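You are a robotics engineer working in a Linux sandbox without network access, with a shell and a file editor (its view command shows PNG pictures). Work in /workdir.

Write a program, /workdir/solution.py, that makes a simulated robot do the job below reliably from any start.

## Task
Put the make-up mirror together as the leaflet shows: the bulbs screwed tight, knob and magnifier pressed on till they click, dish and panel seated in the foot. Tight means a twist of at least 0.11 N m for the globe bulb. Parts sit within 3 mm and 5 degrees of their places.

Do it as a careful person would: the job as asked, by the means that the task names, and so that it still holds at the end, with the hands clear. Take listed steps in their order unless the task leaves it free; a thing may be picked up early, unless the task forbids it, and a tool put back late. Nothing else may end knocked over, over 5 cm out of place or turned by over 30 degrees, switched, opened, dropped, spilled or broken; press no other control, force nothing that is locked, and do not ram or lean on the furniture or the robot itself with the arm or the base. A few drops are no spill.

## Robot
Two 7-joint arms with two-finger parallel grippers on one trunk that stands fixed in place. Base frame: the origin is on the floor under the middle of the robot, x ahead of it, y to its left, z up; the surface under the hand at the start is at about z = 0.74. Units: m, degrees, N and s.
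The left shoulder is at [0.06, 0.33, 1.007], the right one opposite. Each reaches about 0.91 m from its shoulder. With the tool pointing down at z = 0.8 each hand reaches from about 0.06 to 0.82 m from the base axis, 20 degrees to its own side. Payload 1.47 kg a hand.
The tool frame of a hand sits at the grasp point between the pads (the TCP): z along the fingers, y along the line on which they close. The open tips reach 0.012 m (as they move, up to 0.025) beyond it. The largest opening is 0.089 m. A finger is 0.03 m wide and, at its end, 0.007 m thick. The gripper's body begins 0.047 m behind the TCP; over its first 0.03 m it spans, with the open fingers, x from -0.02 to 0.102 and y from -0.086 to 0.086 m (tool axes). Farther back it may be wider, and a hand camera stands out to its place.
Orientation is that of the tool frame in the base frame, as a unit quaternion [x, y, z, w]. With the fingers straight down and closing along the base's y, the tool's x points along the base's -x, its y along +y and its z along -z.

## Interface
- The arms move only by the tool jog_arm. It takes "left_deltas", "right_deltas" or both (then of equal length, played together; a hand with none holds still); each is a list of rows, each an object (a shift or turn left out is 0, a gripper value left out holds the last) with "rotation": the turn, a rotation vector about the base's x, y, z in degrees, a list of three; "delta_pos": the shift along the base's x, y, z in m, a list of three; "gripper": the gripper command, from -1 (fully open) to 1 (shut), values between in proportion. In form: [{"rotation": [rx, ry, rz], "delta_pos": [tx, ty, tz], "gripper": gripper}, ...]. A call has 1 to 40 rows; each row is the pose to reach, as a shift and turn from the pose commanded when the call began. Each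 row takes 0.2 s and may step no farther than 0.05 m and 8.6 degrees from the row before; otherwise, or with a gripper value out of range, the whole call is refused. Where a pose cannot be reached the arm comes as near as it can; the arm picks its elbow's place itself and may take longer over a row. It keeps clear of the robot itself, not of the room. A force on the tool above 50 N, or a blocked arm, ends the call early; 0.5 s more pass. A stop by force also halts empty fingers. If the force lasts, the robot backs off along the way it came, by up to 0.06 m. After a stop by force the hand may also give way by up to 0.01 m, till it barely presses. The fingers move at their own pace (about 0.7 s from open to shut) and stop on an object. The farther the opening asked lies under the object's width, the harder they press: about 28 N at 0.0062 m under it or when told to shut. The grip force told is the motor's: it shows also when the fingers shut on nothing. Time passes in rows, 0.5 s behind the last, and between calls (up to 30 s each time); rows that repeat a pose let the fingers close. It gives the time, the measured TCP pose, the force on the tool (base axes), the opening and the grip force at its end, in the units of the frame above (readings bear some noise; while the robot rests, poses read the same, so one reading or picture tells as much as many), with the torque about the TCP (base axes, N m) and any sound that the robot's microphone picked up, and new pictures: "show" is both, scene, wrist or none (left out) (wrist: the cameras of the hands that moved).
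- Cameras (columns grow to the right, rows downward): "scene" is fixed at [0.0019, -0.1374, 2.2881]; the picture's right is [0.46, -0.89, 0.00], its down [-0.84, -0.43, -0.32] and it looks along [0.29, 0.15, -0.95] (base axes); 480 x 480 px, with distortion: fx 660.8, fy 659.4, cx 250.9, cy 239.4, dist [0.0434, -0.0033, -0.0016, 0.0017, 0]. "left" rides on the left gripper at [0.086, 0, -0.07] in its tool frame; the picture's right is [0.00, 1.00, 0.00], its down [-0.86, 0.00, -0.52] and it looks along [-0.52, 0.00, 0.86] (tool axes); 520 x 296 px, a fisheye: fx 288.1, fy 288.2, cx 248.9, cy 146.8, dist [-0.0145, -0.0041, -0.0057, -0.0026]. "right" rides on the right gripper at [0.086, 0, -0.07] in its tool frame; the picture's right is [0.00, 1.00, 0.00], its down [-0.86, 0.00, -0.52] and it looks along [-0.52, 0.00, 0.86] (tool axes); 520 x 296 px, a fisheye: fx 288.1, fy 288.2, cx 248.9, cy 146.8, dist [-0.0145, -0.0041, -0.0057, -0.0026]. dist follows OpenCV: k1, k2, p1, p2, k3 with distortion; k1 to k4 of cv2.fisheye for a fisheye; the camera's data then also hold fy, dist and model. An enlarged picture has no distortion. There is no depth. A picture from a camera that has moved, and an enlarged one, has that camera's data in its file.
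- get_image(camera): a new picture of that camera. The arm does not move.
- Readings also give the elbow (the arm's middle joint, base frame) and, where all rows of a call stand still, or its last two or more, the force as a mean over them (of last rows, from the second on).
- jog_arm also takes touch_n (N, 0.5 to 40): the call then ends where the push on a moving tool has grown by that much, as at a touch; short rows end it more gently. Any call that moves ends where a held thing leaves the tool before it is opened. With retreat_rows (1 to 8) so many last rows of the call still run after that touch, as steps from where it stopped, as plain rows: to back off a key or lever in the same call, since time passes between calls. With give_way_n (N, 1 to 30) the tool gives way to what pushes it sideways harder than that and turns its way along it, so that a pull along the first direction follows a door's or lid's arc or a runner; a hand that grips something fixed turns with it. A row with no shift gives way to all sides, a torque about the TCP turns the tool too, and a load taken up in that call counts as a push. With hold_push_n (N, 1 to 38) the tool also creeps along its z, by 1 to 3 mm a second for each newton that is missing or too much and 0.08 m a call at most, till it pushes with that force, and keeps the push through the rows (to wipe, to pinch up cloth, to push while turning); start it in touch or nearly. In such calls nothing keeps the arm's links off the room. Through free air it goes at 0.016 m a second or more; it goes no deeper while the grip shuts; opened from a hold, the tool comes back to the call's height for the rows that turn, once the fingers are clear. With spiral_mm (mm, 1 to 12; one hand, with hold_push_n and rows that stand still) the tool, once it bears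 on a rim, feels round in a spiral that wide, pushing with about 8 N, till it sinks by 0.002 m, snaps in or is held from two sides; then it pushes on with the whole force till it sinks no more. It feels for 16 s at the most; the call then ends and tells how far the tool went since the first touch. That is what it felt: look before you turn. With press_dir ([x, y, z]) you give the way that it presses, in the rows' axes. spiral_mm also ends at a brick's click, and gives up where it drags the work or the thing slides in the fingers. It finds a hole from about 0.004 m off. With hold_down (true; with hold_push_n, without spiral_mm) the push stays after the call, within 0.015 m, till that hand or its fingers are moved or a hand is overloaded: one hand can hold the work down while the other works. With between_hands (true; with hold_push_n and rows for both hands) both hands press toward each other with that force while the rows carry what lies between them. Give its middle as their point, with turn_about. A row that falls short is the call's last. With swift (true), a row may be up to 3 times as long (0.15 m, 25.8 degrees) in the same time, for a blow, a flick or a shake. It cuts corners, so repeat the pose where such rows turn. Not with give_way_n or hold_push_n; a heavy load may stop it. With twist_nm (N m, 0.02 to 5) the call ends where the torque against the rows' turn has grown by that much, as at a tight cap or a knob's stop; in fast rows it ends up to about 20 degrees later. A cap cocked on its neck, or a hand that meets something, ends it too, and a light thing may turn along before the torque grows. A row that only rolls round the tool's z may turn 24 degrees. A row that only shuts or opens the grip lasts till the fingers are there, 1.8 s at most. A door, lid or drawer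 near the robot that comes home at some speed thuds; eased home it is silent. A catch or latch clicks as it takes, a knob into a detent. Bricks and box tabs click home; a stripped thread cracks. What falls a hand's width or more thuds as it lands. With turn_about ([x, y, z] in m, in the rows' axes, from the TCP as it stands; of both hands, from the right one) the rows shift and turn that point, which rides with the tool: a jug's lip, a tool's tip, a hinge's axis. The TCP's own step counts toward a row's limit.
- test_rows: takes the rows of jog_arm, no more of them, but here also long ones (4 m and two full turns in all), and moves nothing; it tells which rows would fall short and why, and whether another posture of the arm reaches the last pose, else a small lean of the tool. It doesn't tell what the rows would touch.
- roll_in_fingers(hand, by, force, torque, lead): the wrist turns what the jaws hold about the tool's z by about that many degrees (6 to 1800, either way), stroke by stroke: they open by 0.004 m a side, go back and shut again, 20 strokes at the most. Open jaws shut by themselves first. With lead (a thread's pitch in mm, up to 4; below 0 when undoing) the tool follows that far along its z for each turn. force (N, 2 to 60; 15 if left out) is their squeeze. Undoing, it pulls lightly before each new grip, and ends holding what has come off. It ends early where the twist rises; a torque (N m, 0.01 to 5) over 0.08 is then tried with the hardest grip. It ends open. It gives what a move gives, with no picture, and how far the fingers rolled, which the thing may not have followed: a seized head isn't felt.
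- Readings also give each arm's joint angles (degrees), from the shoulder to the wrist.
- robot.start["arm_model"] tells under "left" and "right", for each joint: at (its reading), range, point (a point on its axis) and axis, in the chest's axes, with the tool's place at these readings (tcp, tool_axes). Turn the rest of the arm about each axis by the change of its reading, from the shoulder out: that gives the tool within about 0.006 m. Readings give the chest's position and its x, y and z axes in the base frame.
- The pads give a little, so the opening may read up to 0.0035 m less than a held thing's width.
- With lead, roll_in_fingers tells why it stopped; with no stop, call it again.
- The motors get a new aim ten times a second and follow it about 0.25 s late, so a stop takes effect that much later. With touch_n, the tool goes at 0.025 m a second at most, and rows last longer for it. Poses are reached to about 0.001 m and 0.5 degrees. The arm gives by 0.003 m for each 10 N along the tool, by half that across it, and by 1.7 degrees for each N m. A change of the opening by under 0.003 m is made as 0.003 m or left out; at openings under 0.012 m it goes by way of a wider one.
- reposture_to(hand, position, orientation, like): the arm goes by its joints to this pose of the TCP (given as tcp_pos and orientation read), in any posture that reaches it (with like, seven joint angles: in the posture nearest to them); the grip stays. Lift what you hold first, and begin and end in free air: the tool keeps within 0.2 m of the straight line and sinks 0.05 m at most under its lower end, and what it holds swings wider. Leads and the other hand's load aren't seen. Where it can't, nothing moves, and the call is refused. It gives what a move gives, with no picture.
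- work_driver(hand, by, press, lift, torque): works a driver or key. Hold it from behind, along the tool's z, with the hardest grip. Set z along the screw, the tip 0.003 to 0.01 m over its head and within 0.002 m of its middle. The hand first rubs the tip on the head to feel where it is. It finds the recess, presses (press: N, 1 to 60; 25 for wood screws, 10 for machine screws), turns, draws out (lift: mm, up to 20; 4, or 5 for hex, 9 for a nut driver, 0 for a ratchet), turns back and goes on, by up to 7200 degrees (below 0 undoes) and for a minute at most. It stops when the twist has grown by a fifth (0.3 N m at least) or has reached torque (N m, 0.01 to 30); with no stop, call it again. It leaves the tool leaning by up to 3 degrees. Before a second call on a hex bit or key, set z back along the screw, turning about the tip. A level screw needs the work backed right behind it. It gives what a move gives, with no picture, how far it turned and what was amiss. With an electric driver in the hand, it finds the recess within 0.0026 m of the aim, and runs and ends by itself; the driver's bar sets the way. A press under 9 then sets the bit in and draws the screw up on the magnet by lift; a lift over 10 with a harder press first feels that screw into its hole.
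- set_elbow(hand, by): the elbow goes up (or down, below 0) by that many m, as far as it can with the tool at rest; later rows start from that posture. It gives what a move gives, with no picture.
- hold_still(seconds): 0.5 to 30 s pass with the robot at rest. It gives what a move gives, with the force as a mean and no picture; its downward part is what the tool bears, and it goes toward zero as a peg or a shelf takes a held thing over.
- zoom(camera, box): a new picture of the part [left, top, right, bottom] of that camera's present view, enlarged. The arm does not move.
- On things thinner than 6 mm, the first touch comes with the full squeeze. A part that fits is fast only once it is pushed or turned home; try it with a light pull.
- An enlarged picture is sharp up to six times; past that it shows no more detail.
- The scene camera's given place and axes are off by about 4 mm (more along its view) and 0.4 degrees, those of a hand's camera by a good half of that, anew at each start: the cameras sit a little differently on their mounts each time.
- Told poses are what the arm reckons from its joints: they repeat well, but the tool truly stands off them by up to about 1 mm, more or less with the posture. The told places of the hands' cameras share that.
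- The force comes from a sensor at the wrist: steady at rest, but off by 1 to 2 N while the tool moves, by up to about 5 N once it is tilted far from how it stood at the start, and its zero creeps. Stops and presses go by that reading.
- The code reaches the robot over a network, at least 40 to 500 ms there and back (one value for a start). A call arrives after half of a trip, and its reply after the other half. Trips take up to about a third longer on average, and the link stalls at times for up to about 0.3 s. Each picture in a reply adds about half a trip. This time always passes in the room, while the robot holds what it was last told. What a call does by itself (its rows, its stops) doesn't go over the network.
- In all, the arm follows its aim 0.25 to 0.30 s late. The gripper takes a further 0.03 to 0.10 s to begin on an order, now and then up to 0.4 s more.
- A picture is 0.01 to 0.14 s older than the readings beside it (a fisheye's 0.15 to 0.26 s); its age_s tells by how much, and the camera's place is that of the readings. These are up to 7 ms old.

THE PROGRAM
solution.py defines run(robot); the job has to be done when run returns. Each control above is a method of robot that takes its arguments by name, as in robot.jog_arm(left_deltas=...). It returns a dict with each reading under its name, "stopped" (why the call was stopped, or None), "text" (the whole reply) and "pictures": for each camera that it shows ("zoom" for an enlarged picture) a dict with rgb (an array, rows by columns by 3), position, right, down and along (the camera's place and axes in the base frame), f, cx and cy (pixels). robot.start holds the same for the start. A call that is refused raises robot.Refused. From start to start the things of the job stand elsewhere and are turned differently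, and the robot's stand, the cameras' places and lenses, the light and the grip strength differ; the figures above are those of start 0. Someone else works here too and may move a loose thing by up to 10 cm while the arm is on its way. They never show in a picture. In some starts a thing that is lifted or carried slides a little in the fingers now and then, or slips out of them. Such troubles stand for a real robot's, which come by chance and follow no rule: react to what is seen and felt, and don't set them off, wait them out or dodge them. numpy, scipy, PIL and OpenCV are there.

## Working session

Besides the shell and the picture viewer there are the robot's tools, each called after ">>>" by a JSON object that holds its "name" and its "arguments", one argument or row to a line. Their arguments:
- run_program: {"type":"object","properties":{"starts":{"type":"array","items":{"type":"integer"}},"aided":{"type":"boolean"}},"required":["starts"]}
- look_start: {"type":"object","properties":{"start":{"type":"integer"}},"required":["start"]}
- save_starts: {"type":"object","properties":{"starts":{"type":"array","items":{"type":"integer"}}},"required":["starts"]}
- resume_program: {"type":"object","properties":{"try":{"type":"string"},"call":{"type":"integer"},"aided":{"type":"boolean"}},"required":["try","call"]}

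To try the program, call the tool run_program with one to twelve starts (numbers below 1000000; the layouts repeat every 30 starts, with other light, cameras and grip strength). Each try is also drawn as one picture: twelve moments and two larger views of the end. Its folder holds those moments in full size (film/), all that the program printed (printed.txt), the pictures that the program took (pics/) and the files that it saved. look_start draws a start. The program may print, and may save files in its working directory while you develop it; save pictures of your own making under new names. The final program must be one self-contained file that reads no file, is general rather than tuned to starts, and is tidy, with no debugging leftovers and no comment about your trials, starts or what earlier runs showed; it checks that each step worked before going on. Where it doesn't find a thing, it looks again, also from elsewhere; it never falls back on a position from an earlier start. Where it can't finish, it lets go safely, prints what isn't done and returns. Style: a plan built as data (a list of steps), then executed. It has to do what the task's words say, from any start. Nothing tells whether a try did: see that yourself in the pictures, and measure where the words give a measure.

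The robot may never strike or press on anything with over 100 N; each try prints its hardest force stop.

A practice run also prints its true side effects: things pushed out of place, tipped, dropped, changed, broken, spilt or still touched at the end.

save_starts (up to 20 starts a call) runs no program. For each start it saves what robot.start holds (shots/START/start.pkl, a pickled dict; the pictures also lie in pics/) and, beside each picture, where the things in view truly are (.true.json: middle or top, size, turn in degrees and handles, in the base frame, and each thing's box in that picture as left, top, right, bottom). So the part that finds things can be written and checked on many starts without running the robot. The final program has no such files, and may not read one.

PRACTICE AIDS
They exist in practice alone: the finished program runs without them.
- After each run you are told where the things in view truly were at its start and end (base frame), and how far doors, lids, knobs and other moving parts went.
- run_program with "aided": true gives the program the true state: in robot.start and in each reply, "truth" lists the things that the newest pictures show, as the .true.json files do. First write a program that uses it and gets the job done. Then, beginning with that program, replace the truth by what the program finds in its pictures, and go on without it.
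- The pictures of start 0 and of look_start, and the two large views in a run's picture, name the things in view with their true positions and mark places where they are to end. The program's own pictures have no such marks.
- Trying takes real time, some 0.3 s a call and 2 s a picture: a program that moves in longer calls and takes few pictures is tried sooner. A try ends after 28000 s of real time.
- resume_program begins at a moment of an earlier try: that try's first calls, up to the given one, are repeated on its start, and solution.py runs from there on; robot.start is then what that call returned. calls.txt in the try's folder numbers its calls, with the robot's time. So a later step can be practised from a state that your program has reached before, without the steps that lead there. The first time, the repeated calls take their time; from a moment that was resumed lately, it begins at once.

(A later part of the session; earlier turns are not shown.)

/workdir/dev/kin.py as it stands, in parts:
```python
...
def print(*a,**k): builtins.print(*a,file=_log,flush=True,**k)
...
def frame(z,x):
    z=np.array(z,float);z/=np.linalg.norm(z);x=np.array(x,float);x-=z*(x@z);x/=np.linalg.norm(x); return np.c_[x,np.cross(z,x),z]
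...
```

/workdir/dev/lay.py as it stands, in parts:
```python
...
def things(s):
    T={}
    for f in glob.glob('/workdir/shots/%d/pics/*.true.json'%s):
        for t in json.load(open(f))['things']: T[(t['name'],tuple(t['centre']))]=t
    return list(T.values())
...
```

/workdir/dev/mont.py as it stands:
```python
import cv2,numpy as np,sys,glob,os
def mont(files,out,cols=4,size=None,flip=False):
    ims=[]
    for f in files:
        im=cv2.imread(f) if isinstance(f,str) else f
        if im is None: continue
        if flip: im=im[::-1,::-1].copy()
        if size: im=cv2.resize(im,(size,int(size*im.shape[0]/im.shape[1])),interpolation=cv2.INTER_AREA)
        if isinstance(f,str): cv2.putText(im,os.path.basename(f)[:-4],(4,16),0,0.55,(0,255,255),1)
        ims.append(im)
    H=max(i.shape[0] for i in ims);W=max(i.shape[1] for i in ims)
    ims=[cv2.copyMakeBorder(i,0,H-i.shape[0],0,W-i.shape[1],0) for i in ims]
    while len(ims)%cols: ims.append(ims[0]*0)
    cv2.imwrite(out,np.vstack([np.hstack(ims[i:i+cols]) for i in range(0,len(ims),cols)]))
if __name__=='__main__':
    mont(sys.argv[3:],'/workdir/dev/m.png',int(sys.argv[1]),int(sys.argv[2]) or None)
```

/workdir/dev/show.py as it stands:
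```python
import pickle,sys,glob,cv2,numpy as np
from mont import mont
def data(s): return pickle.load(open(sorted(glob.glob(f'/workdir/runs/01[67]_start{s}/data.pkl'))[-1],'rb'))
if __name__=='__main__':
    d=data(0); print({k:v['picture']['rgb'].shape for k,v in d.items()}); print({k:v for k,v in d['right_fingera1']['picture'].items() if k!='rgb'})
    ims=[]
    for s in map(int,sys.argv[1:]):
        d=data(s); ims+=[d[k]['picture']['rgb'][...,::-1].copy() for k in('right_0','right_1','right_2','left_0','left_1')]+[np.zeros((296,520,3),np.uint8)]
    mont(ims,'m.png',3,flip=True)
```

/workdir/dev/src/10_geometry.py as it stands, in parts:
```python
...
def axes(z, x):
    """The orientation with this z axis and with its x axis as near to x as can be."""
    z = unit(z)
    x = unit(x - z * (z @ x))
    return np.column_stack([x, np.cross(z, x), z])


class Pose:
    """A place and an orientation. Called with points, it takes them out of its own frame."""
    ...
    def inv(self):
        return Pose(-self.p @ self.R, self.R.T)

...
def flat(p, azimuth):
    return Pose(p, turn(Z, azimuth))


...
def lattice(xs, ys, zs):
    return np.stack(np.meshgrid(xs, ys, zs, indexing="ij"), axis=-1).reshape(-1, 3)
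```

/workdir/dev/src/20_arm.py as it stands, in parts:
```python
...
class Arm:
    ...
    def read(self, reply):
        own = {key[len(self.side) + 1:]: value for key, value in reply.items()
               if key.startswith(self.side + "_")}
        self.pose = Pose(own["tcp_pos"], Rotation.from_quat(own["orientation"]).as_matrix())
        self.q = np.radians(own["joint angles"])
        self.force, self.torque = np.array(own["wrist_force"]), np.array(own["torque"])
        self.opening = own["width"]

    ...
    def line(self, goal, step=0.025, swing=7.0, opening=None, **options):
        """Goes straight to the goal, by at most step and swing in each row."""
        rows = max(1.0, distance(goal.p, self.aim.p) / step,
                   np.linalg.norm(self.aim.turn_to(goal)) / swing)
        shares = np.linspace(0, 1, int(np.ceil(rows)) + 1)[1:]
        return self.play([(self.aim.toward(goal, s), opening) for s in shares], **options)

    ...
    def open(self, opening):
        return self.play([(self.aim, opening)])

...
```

View /workdir/dev/m.png

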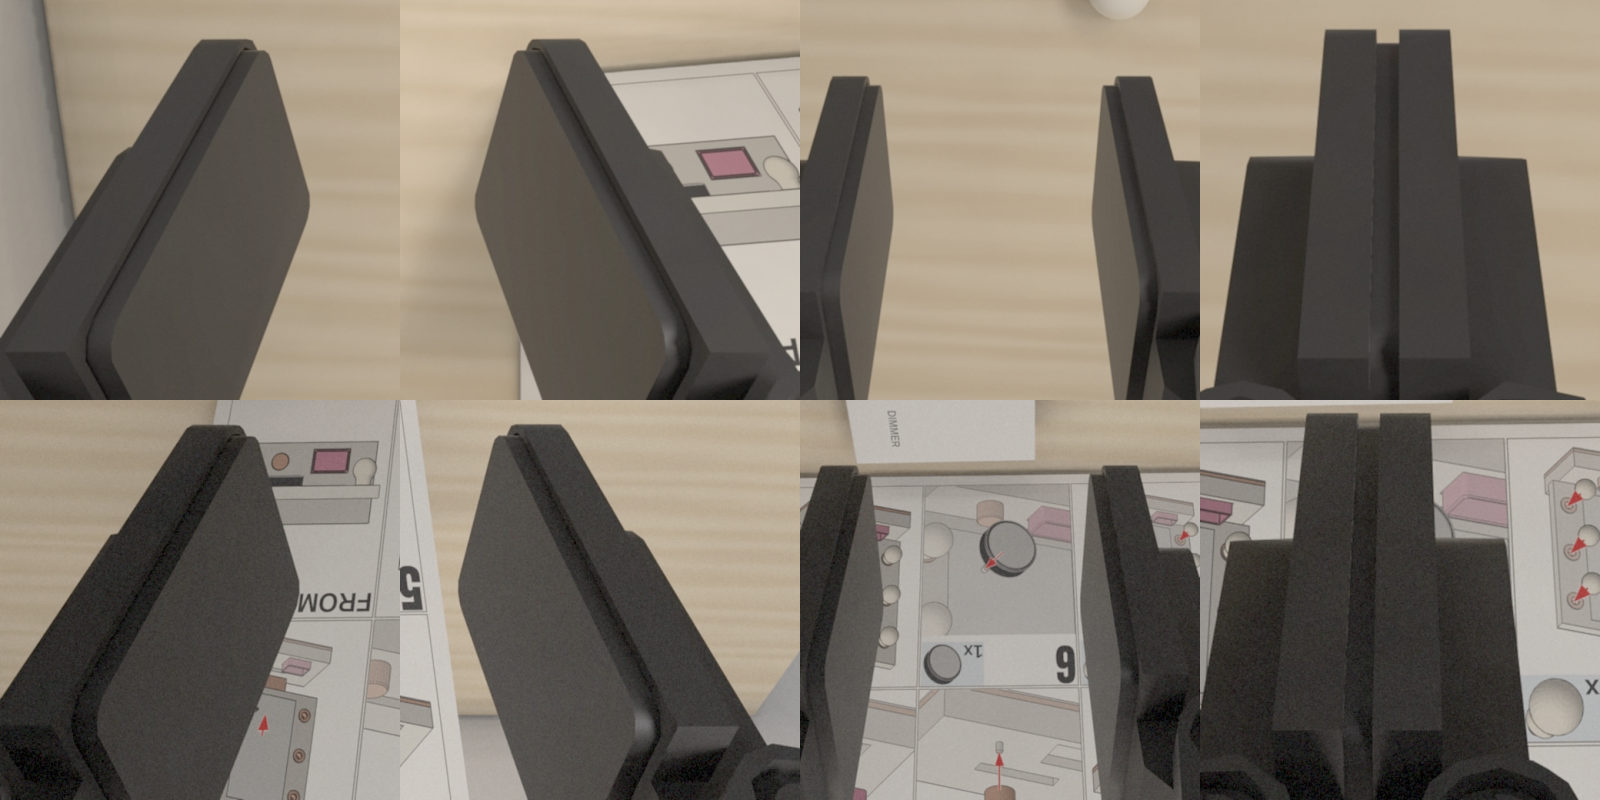

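>>> {"name": "run_program", "arguments": {
  "starts": [10,11,12,13,14,15,16,17,18,19]
}}

```text
start 10: the program ran to its end; ended at 58 s after 38 calls; force stops 0; side effects: none; picture: runs/017_start10/film.png
truly, at the start (base frame, m): mirror foot middle [0.476, 0.074, 0.762], turned 153.0 degrees; mirror panel middle [0.516, 0.335, 0.782], turned -87.0 degrees; pink ring dish middle [0.509, -0.231, 0.756], turned 44.0 degrees; globe bulb middle [0.436, -0.103, 0.771], turned 90.0 degrees; globe bulb middle [0.498, -0.103, 0.771], turned 90.0 degrees; globe bulb middle [0.56, -0.103, 0.771], turned 90.0 degrees; globe bulb middle [0.436, -0.16, 0.771], turned 90.0 degrees; globe bulb middle [0.568, -0.224, 0.758], turned 157.0 degrees; globe bulb middle [0.636, -0.171, 0.756], turned -97.0 degrees; dimmer knob middle [0.42, -0.231, 0.752], turned 90.0 degrees; round magnifier middle [0.572, -0.344, 0.747], turned -140.0 degrees; blue parts tray middle [0.498, -0.175, 0.749], turned -90.0 degrees
truly, at the end (base frame, m): mirror foot middle [0.476, 0.074, 0.762], turned 153.0 degrees; mirror panel middle [0.516, 0.335, 0.782], turned -87.0 degrees; pink ring dish middle [0.509, -0.231, 0.756], turned 44.0 degrees; globe bulb middle [0.436, -0.103, 0.771], turned 90.0 degrees; globe bulb middle [0.498, -0.103, 0.771], turned 90.0 degrees; globe bulb middle [0.56, -0.103, 0.771], turned 90.0 degrees; globe bulb middle [0.436, -0.16, 0.771], turned 90.0 degrees; globe bulb middle [0.568, -0.224, 0.758], turned 157.0 degrees; globe bulb middle [0.636, -0.171, 0.756], turned -97.0 degrees; dimmer knob middle [0.42, -0.231, 0.752], turned 90.0 degrees; round magnifier middle [0.572, -0.344, 0.747], turned -140.0 degrees; blue parts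 tray middle [0.498, -0.175, 0.749], turned -90.0 degrees

start 11: the program ran to its end; ended at 53 s after 38 calls; force stops 0; side effects: none; picture: runs/017_start11/film.png
truly, at the start (base frame, m): mirror foot middle [0.489, 0.15, 0.762], turned 24.0 degrees; mirror panel middle [0.442, 0.394, 0.782], turned -85.0 degrees; pink ring dish middle [0.601, -0.272, 0.752], turned 62.0 degrees; globe bulb middle [0.436, -0.053, 0.771], turned 90.0 degrees; globe bulb middle [0.498, -0.053, 0.771], turned 90.0 degrees; globe bulb middle [0.56, -0.053, 0.771], turned 90.0 degrees; globe bulb middle [0.436, -0.11, 0.771], turned 90.0 degrees; globe bulb middle [0.474, -0.183, 0.76], turned -166.0 degrees; globe bulb middle [0.548, -0.27, 0.754], turned -71.0 degrees; dimmer knob middle [0.42, -0.181, 0.752], turned 90.0 degrees; round magnifier middle [0.641, -0.141, 0.747], turned 73.0 degrees; blue parts tray middle [0.498, -0.125, 0.749], turned -90.0 degrees; foam mirror rest middle [0.456, 0.395, 0.755], turned -85.0 degrees
truly, at the end (base frame, m): mirror foot middle [0.489, 0.15, 0.762], turned 24.0 degrees; mirror panel middle [0.442, 0.394, 0.782], turned -85.0 degrees; pink ring dish middle [0.601, -0.272, 0.752], turned 62.0 degrees; globe bulb middle [0.436, -0.053, 0.771], turned 90.0 degrees; globe bulb middle [0.498, -0.053, 0.771], turned 90.0 degrees; globe bulb middle [0.56, -0.053, 0.771], turned 90.0 degrees; globe bulb middle [0.436, -0.11, 0.771], turned 90.0 degrees; globe bulb middle [0.474, -0.183, 0.76], turned -166.0 degrees; globe bulb middle [0.548, -0.27, 0.754], turned -71.0 degrees; dimmer knob middle [0.42, -0.181, 0.752], turned 90.0 degrees; round magnifier middle [0.641, -0.141, 0.747], turned 73.0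 degrees; blue parts tray middle [0.498, -0.125, 0.749], turned -90.0 degrees; mirror leaflet middle [0.81, 0.16, 0.873], turned -102.0 degrees

start 12: the program ran to its end; ended at 61 s after 38 calls; force stops 0; side effects: none; picture: runs/017_start12/film.png
truly, at the start (base frame, m): mirror foot middle [0.549, 0.16, 0.762], turned 159.0 degrees; mirror panel middle [0.528, 0.42, 0.782], turned -82.0 degrees; pink ring dish middle [0.497, -0.299, 0.752], turned -116.0 degrees; globe bulb middle [0.473, -0.046, 0.771], turned 91.0 degrees; globe bulb middle [0.535, -0.045, 0.771], turned 91.0 degrees; globe bulb middle [0.597, -0.044, 0.771], turned 91.0 degrees; globe bulb middle [0.474, -0.103, 0.771], turned 91.0 degrees; globe bulb middle [0.691, -0.17, 0.756], turned -45.0 degrees; globe bulb middle [0.587, -0.17, 0.76], turned -179.0 degrees; dimmer knob middle [0.46, -0.174, 0.752], turned 91.0 degrees; round magnifier middle [0.574, -0.278, 0.747], turned 114.0 degrees; blue parts tray middle [0.536, -0.117, 0.749], turned -89.0 degrees
truly, at the end (base frame, m): mirror foot middle [0.549, 0.16, 0.762], turned 159.0 degrees; mirror panel middle [0.528, 0.42, 0.782], turned -82.0 degrees; pink ring dish middle [0.497, -0.299, 0.752], turned -116.0 degrees; globe bulb middle [0.473, -0.046, 0.771], turned 91.0 degrees; globe bulb middle [0.535, -0.045, 0.771], turned 91.0 degrees; globe bulb middle [0.597, -0.044, 0.771], turned 91.0 degrees; globe bulb middle [0.474, -0.103, 0.771], turned 91.0 degrees; globe bulb middle [0.691, -0.17, 0.756], turned -45.0 degrees; globe bulb middle [0.587, -0.17, 0.76], turned -179.0 degrees; dimmer knob middle [0.46, -0.174, 0.752], turned 91.0 degrees; round magnifier middle [0.574, -0.278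, 0.747], turned 114.0 degrees; blue parts tray middle [0.536, -0.117, 0.749], turned -89.0 degrees

start 13: the program ran to its end; ended at 52 s after 38 calls; force stops 0; side effects: none; picture: runs/017_start13/film.png
truly, at the start (base frame, m): mirror foot middle [0.428, 0.143, 0.762], turned 173.0 degrees; mirror panel middle [0.37, 0.377, 0.782], turned -77.0 degrees; pink ring dish middle [0.452, -0.306, 0.752], turned 123.0 degrees; globe bulb middle [0.321, -0.043, 0.771], turned 92.0 degrees; globe bulb middle [0.383, -0.04, 0.771], turned 92.0 degrees; globe bulb middle [0.445, -0.037, 0.771], turned 92.0 degrees; globe bulb middle [0.337, -0.279, 0.756], turned -49.0 degrees; globe bulb middle [0.386, -0.097, 0.771], turned 92.0 degrees; globe bulb middle [0.379, -0.165, 0.76], turned -166.0 degrees; dimmer knob middle [0.311, -0.171, 0.752], turned 92.0 degrees; round magnifier middle [0.537, -0.089, 0.747], turned -94.0 degrees; mirror leaflet middle [0.711, 0.129, 0.873], turned -88.0 degrees; blue parts tray middle [0.386, -0.112, 0.749], turned -88.0 degrees
truly, at the end (base frame, m): mirror foot middle [0.428, 0.143, 0.762], turned 173.0 degrees; mirror panel middle [0.37, 0.377, 0.782], turned -77.0 degrees; pink ring dish middle [0.452, -0.306, 0.752], turned 123.0 degrees; globe bulb middle [0.321, -0.043, 0.771], turned 92.0 degrees; globe bulb middle [0.383, -0.04, 0.771], turned 92.0 degrees; globe bulb middle [0.445, -0.037, 0.771], turned 92.0 degrees; globe bulb middle [0.337, -0.279, 0.756], turned -49.0 degrees; globe bulb middle [0.386, -0.097, 0.771], turned 92.0 degrees; globe bulb middle [0.379, -0.165, 0.76], turned -166.0 degrees; dimmer knob middle [0.311, -0.171, 0.752], turned 92.0 degrees; round magnifier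 middle [0.537, -0.089, 0.747], turned -94.0 degrees; blue parts tray middle [0.386, -0.112, 0.749], turned -88.0 degrees; mirror leaflet middle [0.711, 0.129, 0.873], turned -88.0 degrees

start 14: the program ran to its end; ended at 48 s after 38 calls; force stops 0; side effects: none; picture: runs/017_start14/film.png
truly, at the start (base frame, m): mirror foot middle [0.53, 0.122, 0.762], turned -46.0 degrees; mirror panel middle [0.561, 0.361, 0.782], turned -91.0 degrees; pink ring dish middle [0.536, -0.181, 0.756], turned 0.0 degrees; globe bulb middle [0.486, -0.053, 0.771], turned 90.0 degrees; globe bulb middle [0.548, -0.053, 0.771], turned 90.0 degrees; globe bulb middle [0.61, -0.053, 0.771], turned 90.0 degrees; globe bulb middle [0.603, -0.286, 0.756], turned 35.0 degrees; globe bulb middle [0.496, -0.317, 0.756], turned -99.0 degrees; globe bulb middle [0.649, -0.115, 0.768], turned 102.0 degrees; dimmer knob middle [0.47, -0.181, 0.752], turned 90.0 degrees; round magnifier middle [0.614, -0.181, 0.751], turned 90.0 degrees; blue parts tray middle [0.548, -0.125, 0.749], turned -90.0 degrees
truly, at the end (base frame, m): mirror foot middle [0.53, 0.122, 0.762], turned -46.0 degrees; mirror panel middle [0.561, 0.361, 0.782], turned -91.0 degrees; pink ring dish middle [0.536, -0.181, 0.756], turned 0.0 degrees; globe bulb middle [0.486, -0.053, 0.771], turned 90.0 degrees; globe bulb middle [0.548, -0.053, 0.771], turned 90.0 degrees; globe bulb middle [0.61, -0.053, 0.771], turned 90.0 degrees; globe bulb middle [0.603, -0.286, 0.756], turned 35.0 degrees; globe bulb middle [0.496, -0.317, 0.756], turned -99.0 degrees; globe bulb middle [0.649, -0.115, 0.768], turned 102.0 degrees; dimmer knob middle [0.47, -0.181, 0.752], turned 90.0 degrees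; round magnifier middle [0.614, -0.181, 0.751], turned 90.0 degrees; blue parts tray middle [0.548, -0.125, 0.749], turned -90.0 degrees

start 15: the program ran to its end; ended at 52 s after 38 calls; force stops 0; side effects: none; picture: runs/017_start15/film.png
truly, at the start (base frame, m): mirror foot middle [0.362, 0.183, 0.762], turned 7.0 degrees; mirror panel middle [0.371, 0.41, 0.782], turned -87.0 degrees; pink ring dish middle [0.379, -0.17, 0.756], turned 3.0 degrees; globe bulb middle [0.323, -0.045, 0.771], turned 93.0 degrees; globe bulb middle [0.385, -0.042, 0.771], turned 93.0 degrees; globe bulb middle [0.447, -0.039, 0.771], turned 93.0 degrees; globe bulb middle [0.331, -0.139, 0.76], turned -86.0 degrees; globe bulb middle [0.388, -0.099, 0.771], turned 93.0 degrees; globe bulb middle [0.389, -0.306, 0.756], turned 31.0 degrees; dimmer knob middle [0.313, -0.173, 0.752], turned 93.0 degrees; round magnifier middle [0.467, -0.146, 0.751], turned 60.0 degrees; mirror leaflet middle [0.697, 0.173, 0.873], turned -89.0 degrees; blue parts tray middle [0.388, -0.114, 0.749], turned -87.0 degrees; foam mirror rest middle [0.385, 0.411, 0.755], turned -87.0 degrees
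truly, at the end (base frame, m): mirror foot middle [0.362, 0.183, 0.762], turned 7.0 degrees; mirror panel middle [0.371, 0.41, 0.782], turned -87.0 degrees; pink ring dish middle [0.379, -0.17, 0.756], turned 3.0 degrees; globe bulb middle [0.323, -0.045, 0.771], turned 93.0 degrees; globe bulb middle [0.385, -0.042, 0.771], turned 93.0 degrees; globe bulb middle [0.447, -0.039, 0.771], turned 93.0 degrees; globe bulb middle [0.331, -0.139, 0.76], turned -86.0 degrees; globe bulb middle [0.388, -0.099, 0.771], turned 93.0 degrees; globe bulb middle [0.389, -0.306, 0.756], turned 31.0 degrees; dimmer knob middle [0.313, -0.173, 0.752], turned 93.0 degrees; round magnifier middle [0.467, -0.146, 0.751], turned 60.0 degrees; blue parts tray middle [0.388, -0.114, 0.749], turned -87.0 degrees; mirror leaflet middle [0.697, 0.173, 0.873], turned -89.0 degrees; foam mirror rest middle [0.385, 0.411, 0.755], turned -87.0 degrees

start 16: the program ran to its end; ended at 53 s after 38 calls; force stops 0; side effects: none; picture: runs/017_start16/film.png
truly, at the start (base frame, m): mirror foot middle [0.449, 0.044, 0.762], turned 12.0 degrees; mirror panel middle [0.384, 0.34, 0.782], turned -98.0 degrees; pink ring dish middle [0.323, -0.316, 0.752], turned 62.0 degrees; globe bulb middle [0.336, -0.103, 0.771], turned 90.0 degrees; globe bulb middle [0.398, -0.103, 0.771], turned 90.0 degrees; globe bulb middle [0.46, -0.103, 0.771], turned 90.0 degrees; globe bulb middle [0.398, -0.247, 0.76], turned 111.0 degrees; globe bulb middle [0.531, -0.181, 0.757], turned -43.0 degrees; globe bulb middle [0.403, -0.317, 0.756], turned 18.0 degrees; dimmer knob middle [0.32, -0.231, 0.752], turned 90.0 degrees; round magnifier middle [0.464, -0.231, 0.751], turned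 90.0 degrees; blue parts tray middle [0.398, -0.175, 0.749], turned -90.0 degrees; mirror leaflet middle [0.745, 0.048, 0.873], turned -80.0 degrees
truly, at the end (base frame, m): mirror foot middle [0.449, 0.044, 0.762], turned 12.0 degrees; mirror panel middle [0.384, 0.34, 0.782], turned -98.0 degrees; pink ring dish middle [0.323, -0.316, 0.752], turned 62.0 degrees; globe bulb middle [0.336, -0.103, 0.771], turned 90.0 degrees; globe bulb middle [0.398, -0.103, 0.771], turned 90.0 degrees; globe bulb middle [0.46, -0.103, 0.771], turned 90.0 degrees; globe bulb middle [0.398, -0.247, 0.76], turned 111.0 degrees; globe bulb middle [0.531, -0.181, 0.757], turned -43.0 degrees; globe bulb middle [0.403, -0.317, 0.756], turned 18.0 degrees; dimmer knob middle [0.32, -0.231, 0.752], turned 90.0 degrees; round magnifier middle [0.464, -0.231, 0.751], turned 90.0 degrees; blue parts tray middle [0.398, -0.175, 0.749], turned -90.0 degrees; mirror leaflet middle [0.745, 0.048, 0.873], turned -80.0 degrees

start 17: the program ran to its end; ended at 49 s after 38 calls; force stops 0; side effects: none; picture: runs/017_start17/film.png
truly, at the start (base frame, m): mirror foot middle [0.481, 0.143, 0.762], turned 44.0 degrees; mirror panel middle [0.423, 0.411, 0.782], turned -85.0 degrees; pink ring dish middle [0.594, -0.109, 0.752], turned -28.0 degrees; globe bulb middle [0.378, -0.062, 0.771], turned 85.0 degrees; globe bulb middle [0.44, -0.067, 0.771], turned 85.0 degrees; globe bulb middle [0.501, -0.072, 0.771], turned 85.0 degrees; globe bulb middle [0.373, -0.119, 0.771], turned 85.0 degrees; globe bulb middle [0.358, -0.282, 0.756], turned -102.0 degrees; globe bulb middle [0.497, -0.129, 0.771], turned 85.0 degrees; dimmer knob middle [0.352,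 -0.189, 0.752], turned 85.0 degrees; round magnifier middle [0.466, -0.193, 0.751], turned -35.0 degrees; blue parts tray middle [0.434, -0.139, 0.749], turned -95.0 degrees; foam mirror rest middle [0.437, 0.412, 0.755], turned -85.0 degrees; mirror leaflet middle [0.779, 0.065, 0.873], turned -79.0 degrees
truly, at the end (base frame, m): mirror foot middle [0.481, 0.143, 0.762], turned 44.0 degrees; mirror panel middle [0.423, 0.411, 0.782], turned -85.0 degrees; pink ring dish middle [0.594, -0.109, 0.752], turned -28.0 degrees; globe bulb middle [0.378, -0.062, 0.771], turned 85.0 degrees; globe bulb middle [0.44, -0.067, 0.771], turned 85.0 degrees; globe bulb middle [0.501, -0.072, 0.771], turned 85.0 degrees; globe bulb middle [0.373, -0.119, 0.771], turned 85.0 degrees; globe bulb middle [0.358, -0.282, 0.756], turned -102.0 degrees; globe bulb middle [0.497, -0.129, 0.771], turned 85.0 degrees; dimmer knob middle [0.352, -0.189, 0.752], turned 85.0 degrees; round magnifier middle [0.466, -0.193, 0.751], turned -35.0 degrees; blue parts tray middle [0.434, -0.139, 0.749], turned -95.0 degrees; foam mirror rest middle [0.437, 0.412, 0.755], turned -85.0 degrees; mirror leaflet middle [0.779, 0.065, 0.873], turned -79.0 degrees

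start 18: the program ran to its end; ended at 54 s after 38 calls; force stops 0; side effects: none; picture: runs/017_start18/film.png
truly, at the start (base frame, m): mirror foot middle [0.543, 0.098, 0.762], turned -157.0 degrees; mirror panel middle [0.5, 0.361, 0.782], turned -83.0 degrees; pink ring dish middle [0.593, -0.35, 0.752], turned 29.0 degrees; globe bulb middle [0.481, -0.094, 0.771], turned 89.0 degrees; globe bulb middle [0.543, -0.095, 0.771], turned 89.0 degrees; globe bulb middle [0.605, -0.097, 0.771], turned 89.0 degrees; globe bulb middle [0.518, -0.324, 0.756], turned 10.0 degrees; globe bulb middle [0.605, -0.194, 0.76], turned -33.0 degrees; globe bulb middle [0.695, -0.3, 0.756], turned 56.0 degrees; dimmer knob middle [0.463, -0.222, 0.752], turned 89.0 degrees; round magnifier middle [0.694, -0.163, 0.747], turned -146.0 degrees; blue parts tray middle [0.542, -0.167, 0.749], turned -91.0 degrees
truly, at the end (base frame, m): mirror foot middle [0.543, 0.098, 0.762], turned -157.0 degrees; mirror panel middle [0.5, 0.361, 0.782], turned -83.0 degrees; pink ring dish middle [0.593, -0.35, 0.752], turned 29.0 degrees; globe bulb middle [0.481, -0.094, 0.771], turned 89.0 degrees; globe bulb middle [0.543, -0.095, 0.771], turned 89.0 degrees; globe bulb middle [0.605, -0.097, 0.771], turned 89.0 degrees; globe bulb middle [0.518, -0.324, 0.756], turned 10.0 degrees; globe bulb middle [0.605, -0.194, 0.76], turned -33.0 degrees; globe bulb middle [0.695, -0.3, 0.756], turned 56.0 degrees; dimmer knob middle [0.463, -0.222, 0.752], turned 89.0 degrees; round magnifier middle [0.694, -0.163, 0.747], turned -146.0 degrees; blue parts tray middle [0.542, -0.167, 0.749], turned -91.0 degrees

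start 19: the program ran to its end; ended at 55 s after 38 calls; force stops 0; side effects: none; picture: runs/017_start19/film.png
truly, at the start (base frame, m): mirror foot middle [0.42, 0.052, 0.762], turned 10.0 degrees; mirror panel middle [0.442, 0.312, 0.782], turned -86.0 degrees; pink ring dish middle [0.43, -0.221, 0.756], turned 4.0 degrees; globe bulb middle [0.37, -0.098, 0.771], turned 94.0 degrees; globe bulb middle [0.432, -0.093, 0.771], turned 94.0 degrees; globe bulb middle [0.494, -0.088, 0.771], turned 94.0 degrees; globe bulb middle [0.496, -0.218, 0.76], turned -101.0 degrees; globe bulb middle [0.531, -0.307, 0.756], turned -169.0 degrees; globe bulb middle [0.375, -0.154, 0.771], turned -35.0 degrees; dimmer knob middle [0.364, -0.226, 0.752], turned 94.0 degrees; round magnifier middle [0.436, -0.299, 0.747], turned 28.0 degrees; blue parts tray middle [0.437, -0.164, 0.749], turned -86.0 degrees; foam mirror rest middle [0.456, 0.313, 0.755], turned -86.0 degrees
truly, at the end (base frame, m): mirror foot middle [0.42, 0.052, 0.762], turned 10.0 degrees; mirror panel middle [0.442, 0.312, 0.782], turned -86.0 degrees; pink ring dish middle [0.43, -0.221, 0.756], turned 4.0 degrees; globe bulb middle [0.37, -0.098, 0.771], turned 94.0 degrees; globe bulb middle [0.432, -0.093, 0.771], turned 94.0 degrees; globe bulb middle [0.494, -0.088, 0.771], turned 94.0 degrees; globe bulb middle [0.496, -0.218, 0.76], turned -101.0 degrees; globe bulb middle [0.531, -0.307, 0.756], turned -169.0 degrees; globe bulb middle [0.375, -0.154, 0.771], turned -35.0 degrees; dimmer knob middle [0.364, -0.226, 0.752], turned 94.0 degrees; round magnifier middle [0.436, -0.299, 0.747], turned 28.0 degrees; blue parts tray middle [0.437, -0.164, 0.749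], turned -86.0 degrees
```

```bash
cd /workdir/dev; cat > src/30_view.py <<'E'
# ------------------------------------------------------------------------------- pictures

def project(picture, local):
    """Pixels of points given in the camera's frame."""
    x, y, z = np.moveaxis(np.asarray(local), -1, 0)
    if picture.get("model") == "fisheye":
        r = np.maximum(np.hypot(x, y), 1e-9)
        t = np.minimum(np.arctan2(r, z), 1.3)
        scale = t * np.polyval([*picture["dist"][3::-1], 1], t * t) / r
    else:
        scale = 1 / np.maximum(z, 1e-6)
    return np.stack([picture["cx"] + picture["f"] * x * scale,
                     picture["cy"] + picture.get("fy", picture["f"]) * y * scale], axis=-1)


class View:
    """A picture of a hand camera, with where it was taken from."""

    def __init__(self, picture, arm):
        self.picture, self.tool, self.opening = picture, arm.pose, arm.opening
        self.told = Pose(picture["position"], axes(picture["along"], np.array(picture["right"])))
        self.camera = self.told @ arm.lens
        self.rgb = picture["rgb"].astype(np.float32)

    def pixels(self, points):
        return project(self.picture, self.camera.inv()(points))

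    def sample(self, image, pixels):
        u, v = np.moveaxis(pixels.astype(np.float32), -1, 0)
        return cv2.remap(image, u, v, cv2.INTER_LINEAR)
E
cat > vis.py <<'E'
import pickle,numpy as np,cv2,glob,sys,json,time
from types import SimpleNamespace as NS
from show import data
from mont import mont
from lay import things
exec(''.join(open(f).read() for f in sorted(glob.glob('/workdir/dev/src/*.py'))))
def mk(e,lens=None,wood=None):
    return View(e['picture'],NS(pose=Pose(e['p'],e['R']),opening=e['w'],lens=lens or Pose(),wood=wood))
E
python3 - <<'E'
from vis import *
ims=[]
for s in range(20):
    d=data(s); G=lattice(np.arange(.95,.15,-.0035),np.arange(.75,-.75,-.0035),[.74]).reshape(229,-1,3)
    acc=None
    for k in('left_1','right_1','right_0'):
        v=mk(d[k]); o=v.sample(v.rgb,v.pixels(G))
        acc=o if acc is None else np.where(o.min(2,keepdims=True)>45,o,acc)
    im=acc[...,::-1].astype(np.uint8).copy()
    cv2.line(im,(int(1.25/.0035),0),(int(1.25/.0035),228),(0,0,255)); cv2.putText(im,str(s),(5,20),0,.6,(0,255,255))
    ims.append(im)
    if s%3==0: print(s,[np.median(d[k]['picture']['rgb'].reshape(-1,3),0).astype(int).tolist() for k in('right_0','right_1','right_2','right_fingerb0','left_0','left_1')])
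mont(ims,'m.png',4,size=400)
E
```

```text
0 [[115, 104, 87], [126, 111, 89], [130, 112, 89], [141, 120, 90], [132, 111, 87], [126, 107, 88]]
3 [[94, 87, 77], [122, 108, 89], [101, 88, 74], [88, 92, 80], [122, 113, 100], [137, 125, 107]]
6 [[106, 100, 93], [138, 125, 109], [122, 109, 95], [128, 115, 101], [116, 99, 82], [133, 115, 96]]
9 [[109, 95, 78], [145, 123, 99], [136, 113, 90], [121, 104, 78], [128, 118, 99], [120, 111, 97]]
12 [[82, 75, 64], [113, 100, 80], [103, 92, 75], [77, 86, 74], [106, 102, 90], [129, 116, 97]]
15 [[116, 100, 83], [141, 120, 99], [142, 118, 95], [150, 123, 94], [132, 112, 90], [147, 127, 104]]
18 [[86, 81, 71], [116, 101, 85], [111, 101, 89], [88, 90, 73], [107, 98, 87], [147, 125, 104]]
```

View /workdir/dev/m.png

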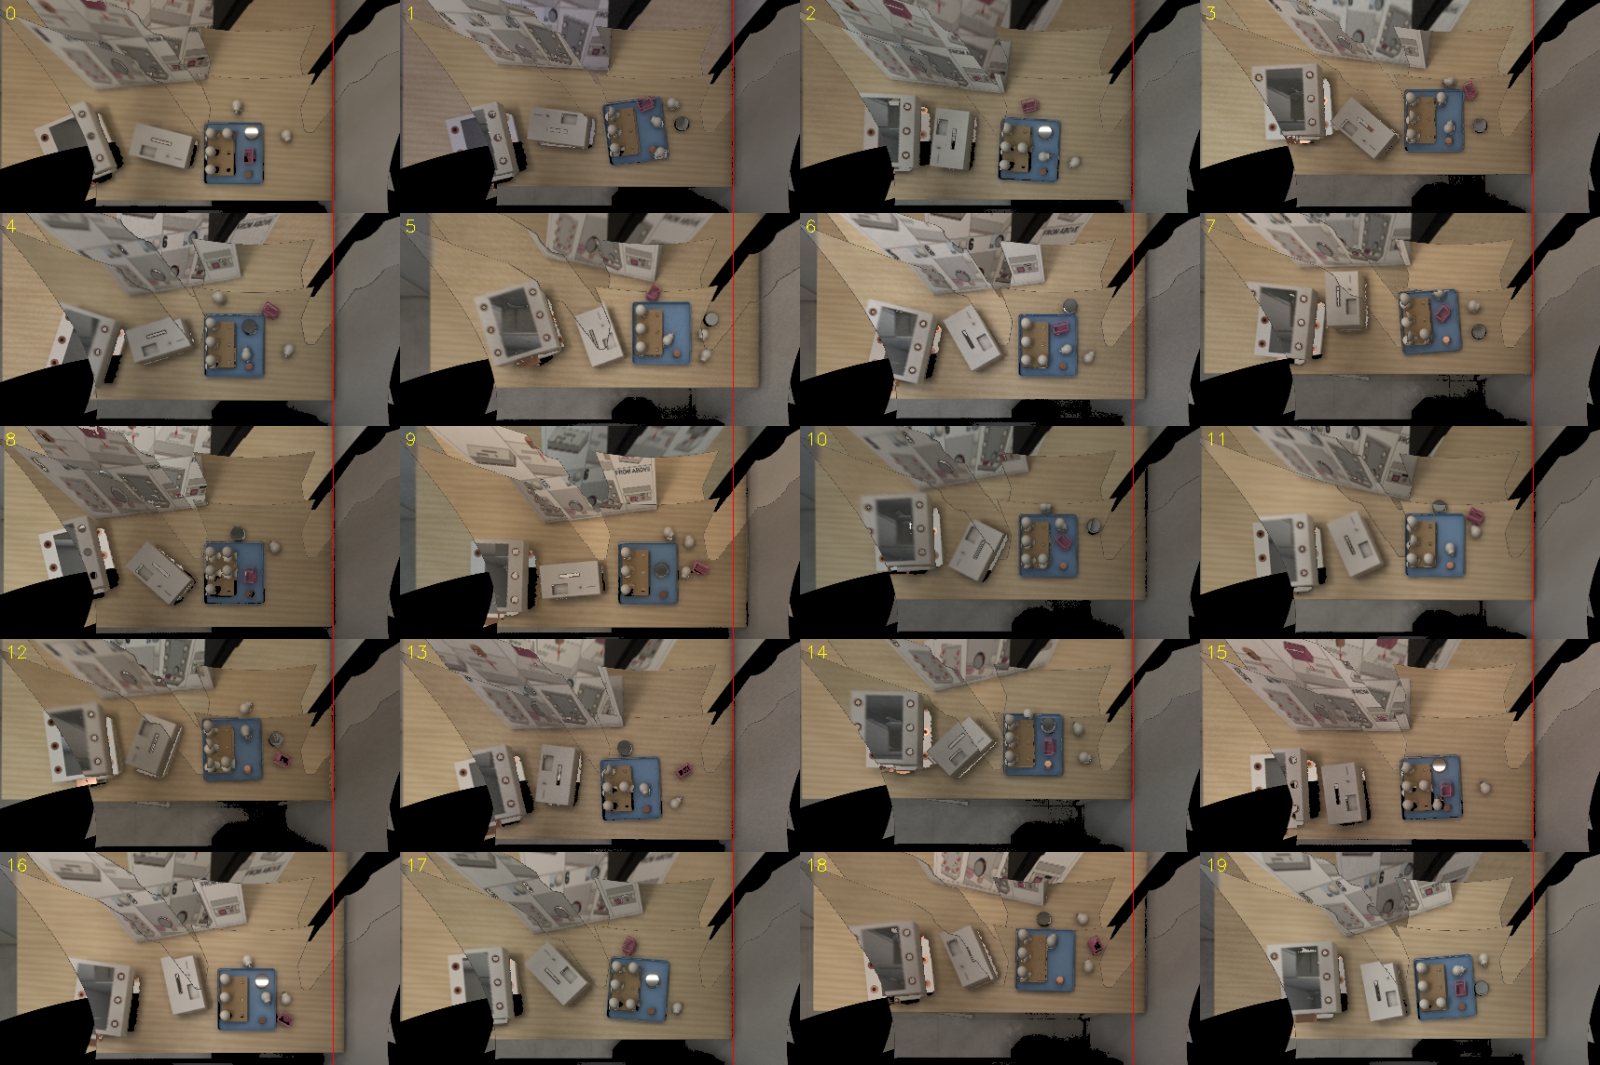

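```bash
cd /workdir/dev; python3 - <<'E'
from vis import *
import collections
np.set_printoptions(precision=2,suppress=True,linewidth=160)
def luv(c):
    r,g,b=np.moveaxis(np.log(c+4),-1,0); return np.stack([(r+g+b)/3,b-r,g-(r+b)/2],-1)
S=collections.defaultdict(list)
for s in range(20):
    d=data(s); T=things(s); N={t['name'].split()[-1]:t for t in T}
    ws=[]
    for k in('right_0','right_1','right_2','left_0','left_1'):
        v=mk(d[k]); img=cv2.GaussianBlur(v.rgb,(0,0),1)
        def col(P,med=True):
            P=np.atleast_2d(P); px=v.pixels(P); ok=(px[:,0]>5)&(px[:,0]<515)&(px[:,1]>5)&(px[:,1]<190)
            if ok.mean()<(.3 if len(P)>500 else .9): return None
            return np.median(luv(v.sample(img,px[ok][None])[0]),0)
        tx=N['tray']['centre'][0]
        w=col(lattice(np.linspace(tx-.13,tx+.2,40),np.linspace(-.48,.6,60) if k!='right_1' else np.linspace(-.48,.3,60),[.74]))
        if w is None: continue
        ws.append(w)
        def add(n,P):
            c=col(P)
            if c is not None: S[n].append(c-w)
        F=flat(N['foot']['centre'][:2]+[.774],N['foot']['yaw']); add('foot',F(lattice([-.08,.08],[-.03,0,.03],[0]))); add('slot',F(lattice([-.02,0,.02],[.014],[0])))
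        Tr=flat(N['tray']['centre'][:2]+[.757],N['tray']['yaw']+90)
        add('holder',Tr(lattice([-.031,.031],[.04],[0]))); add('tray',Tr(lattice([-.095,.095],[-.05,0,.05],[-.013])))
        add('knob',np.array(N['knob']['centre'])+[0,0,.008]); add('dish',flat(N['dish']['centre'],N['dish']['yaw'])(lattice([-.01,0,.01],[-.005,.005],[.012])))
        add('mag',np.array(N['magnifier']['centre'])+[[.025*np.cos(a),.025*np.sin(a),.007] for a in range(12)])
        add('magin',np.array(N['magnifier']['centre'])+[0,0,.007])
        for t in T:
            if 'bulb' in t['name']: add('bulb',np.array(t['centre'])+[0,0,.008*(t['tilt']<5)])
    if s<8: print(s,np.array(ws).ravel())
for n,c in S.items(): print(n,len(c),*np.percentile(c,[2,20,50,80,98],axis=0).T)
E
```

```text
0 [ 4.65 -0.39  0.05  4.71 -0.4   0.05  4.71 -0.36  0.04  4.72 -0.28  0.02  4.67 -0.42  0.05]
1 [ 4.53 -0.35  0.03  4.61 -0.36  0.03  4.63 -0.28  0.02  4.71 -0.04 -0.04  4.69 -0.24 -0.01]
2 [ 4.63 -0.29  0.05  4.65 -0.3   0.05  4.55 -0.28  0.05  4.71 -0.31  0.02  4.55 -0.33  0.02]
3 [ 4.67 -0.39  0.03  4.52 -0.37  0.03  4.87 -0.25  0.03  4.82 -0.24  0.04]
4 [ 4.6  -0.33  0.04  4.73 -0.33  0.05  4.66 -0.24  0.03  4.7  -0.17  0.01  4.86 -0.33  0.02]
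5 [ 4.7  -0.27  0.02  4.66 -0.34  0.03  4.77 -0.34  0.03  4.79 -0.37  0.04]
6 [ 4.7  -0.29  0.03  4.86 -0.31  0.03  4.69 -0.27  0.02  4.68 -0.28  0.02  4.77 -0.38  0.04]
7 [ 4.72 -0.4   0.04  4.61 -0.39  0.04  4.7  -0.34  0.04]
foot 36 [0.14 0.19 0.25 0.34 0.4 ] [0.07 0.17 0.23 0.25 0.27] [-0.04 -0.03 -0.03 -0.02 -0.01]
slot 68 [-1.16 -0.87 -0.7  -0.43  0.01] [-0.28 -0.1   0.08  0.19  0.22] [-0.09 -0.07 -0.03 -0.02 -0.01]
holder 61 [-0.5  -0.4  -0.27 -0.21 -0.13] [-0.32 -0.23 -0.16 -0.13 -0.1 ] [0.   0.01 0.02 0.03 0.04]
knob 53 [-0.43 -0.34 -0.29 -0.24 -0.16] [-0.25 -0.2  -0.18 -0.16 -0.15] [-0.11 -0.1  -0.09 -0.08 -0.07]
dish 42 [-0.86 -0.75 -0.66 -0.54 -0.44] [-0.12 -0.09 -0.07 -0.04  0.02] [-0.47 -0.45 -0.43 -0.4  -0.32]
bulb 344 [-0.    0.13  0.31  0.39  0.46] [0.02 0.15 0.19 0.22 0.23] [-0.03 -0.03 -0.02 -0.01 -0.  ]
mag 36 [-0.72 -0.51 -0.41 -0.25 -0.11] [0.05 0.11 0.33 0.5  0.57] [-0.04 -0.03 -0.02 -0.01 -0.01]
magin 42 [-0.43 -0.24  0.02  0.09  0.24] [0.19 0.25 0.27 0.29 0.34] [-0.04 -0.03 -0.02 -0.02 -0.01]
tray 22 [-0.5  -0.41 -0.27 -0.22 -0.19] [0.63 0.66 0.7  0.73 0.74] [-0.03 -0.03 -0.02 -0.01 -0.  ]
```

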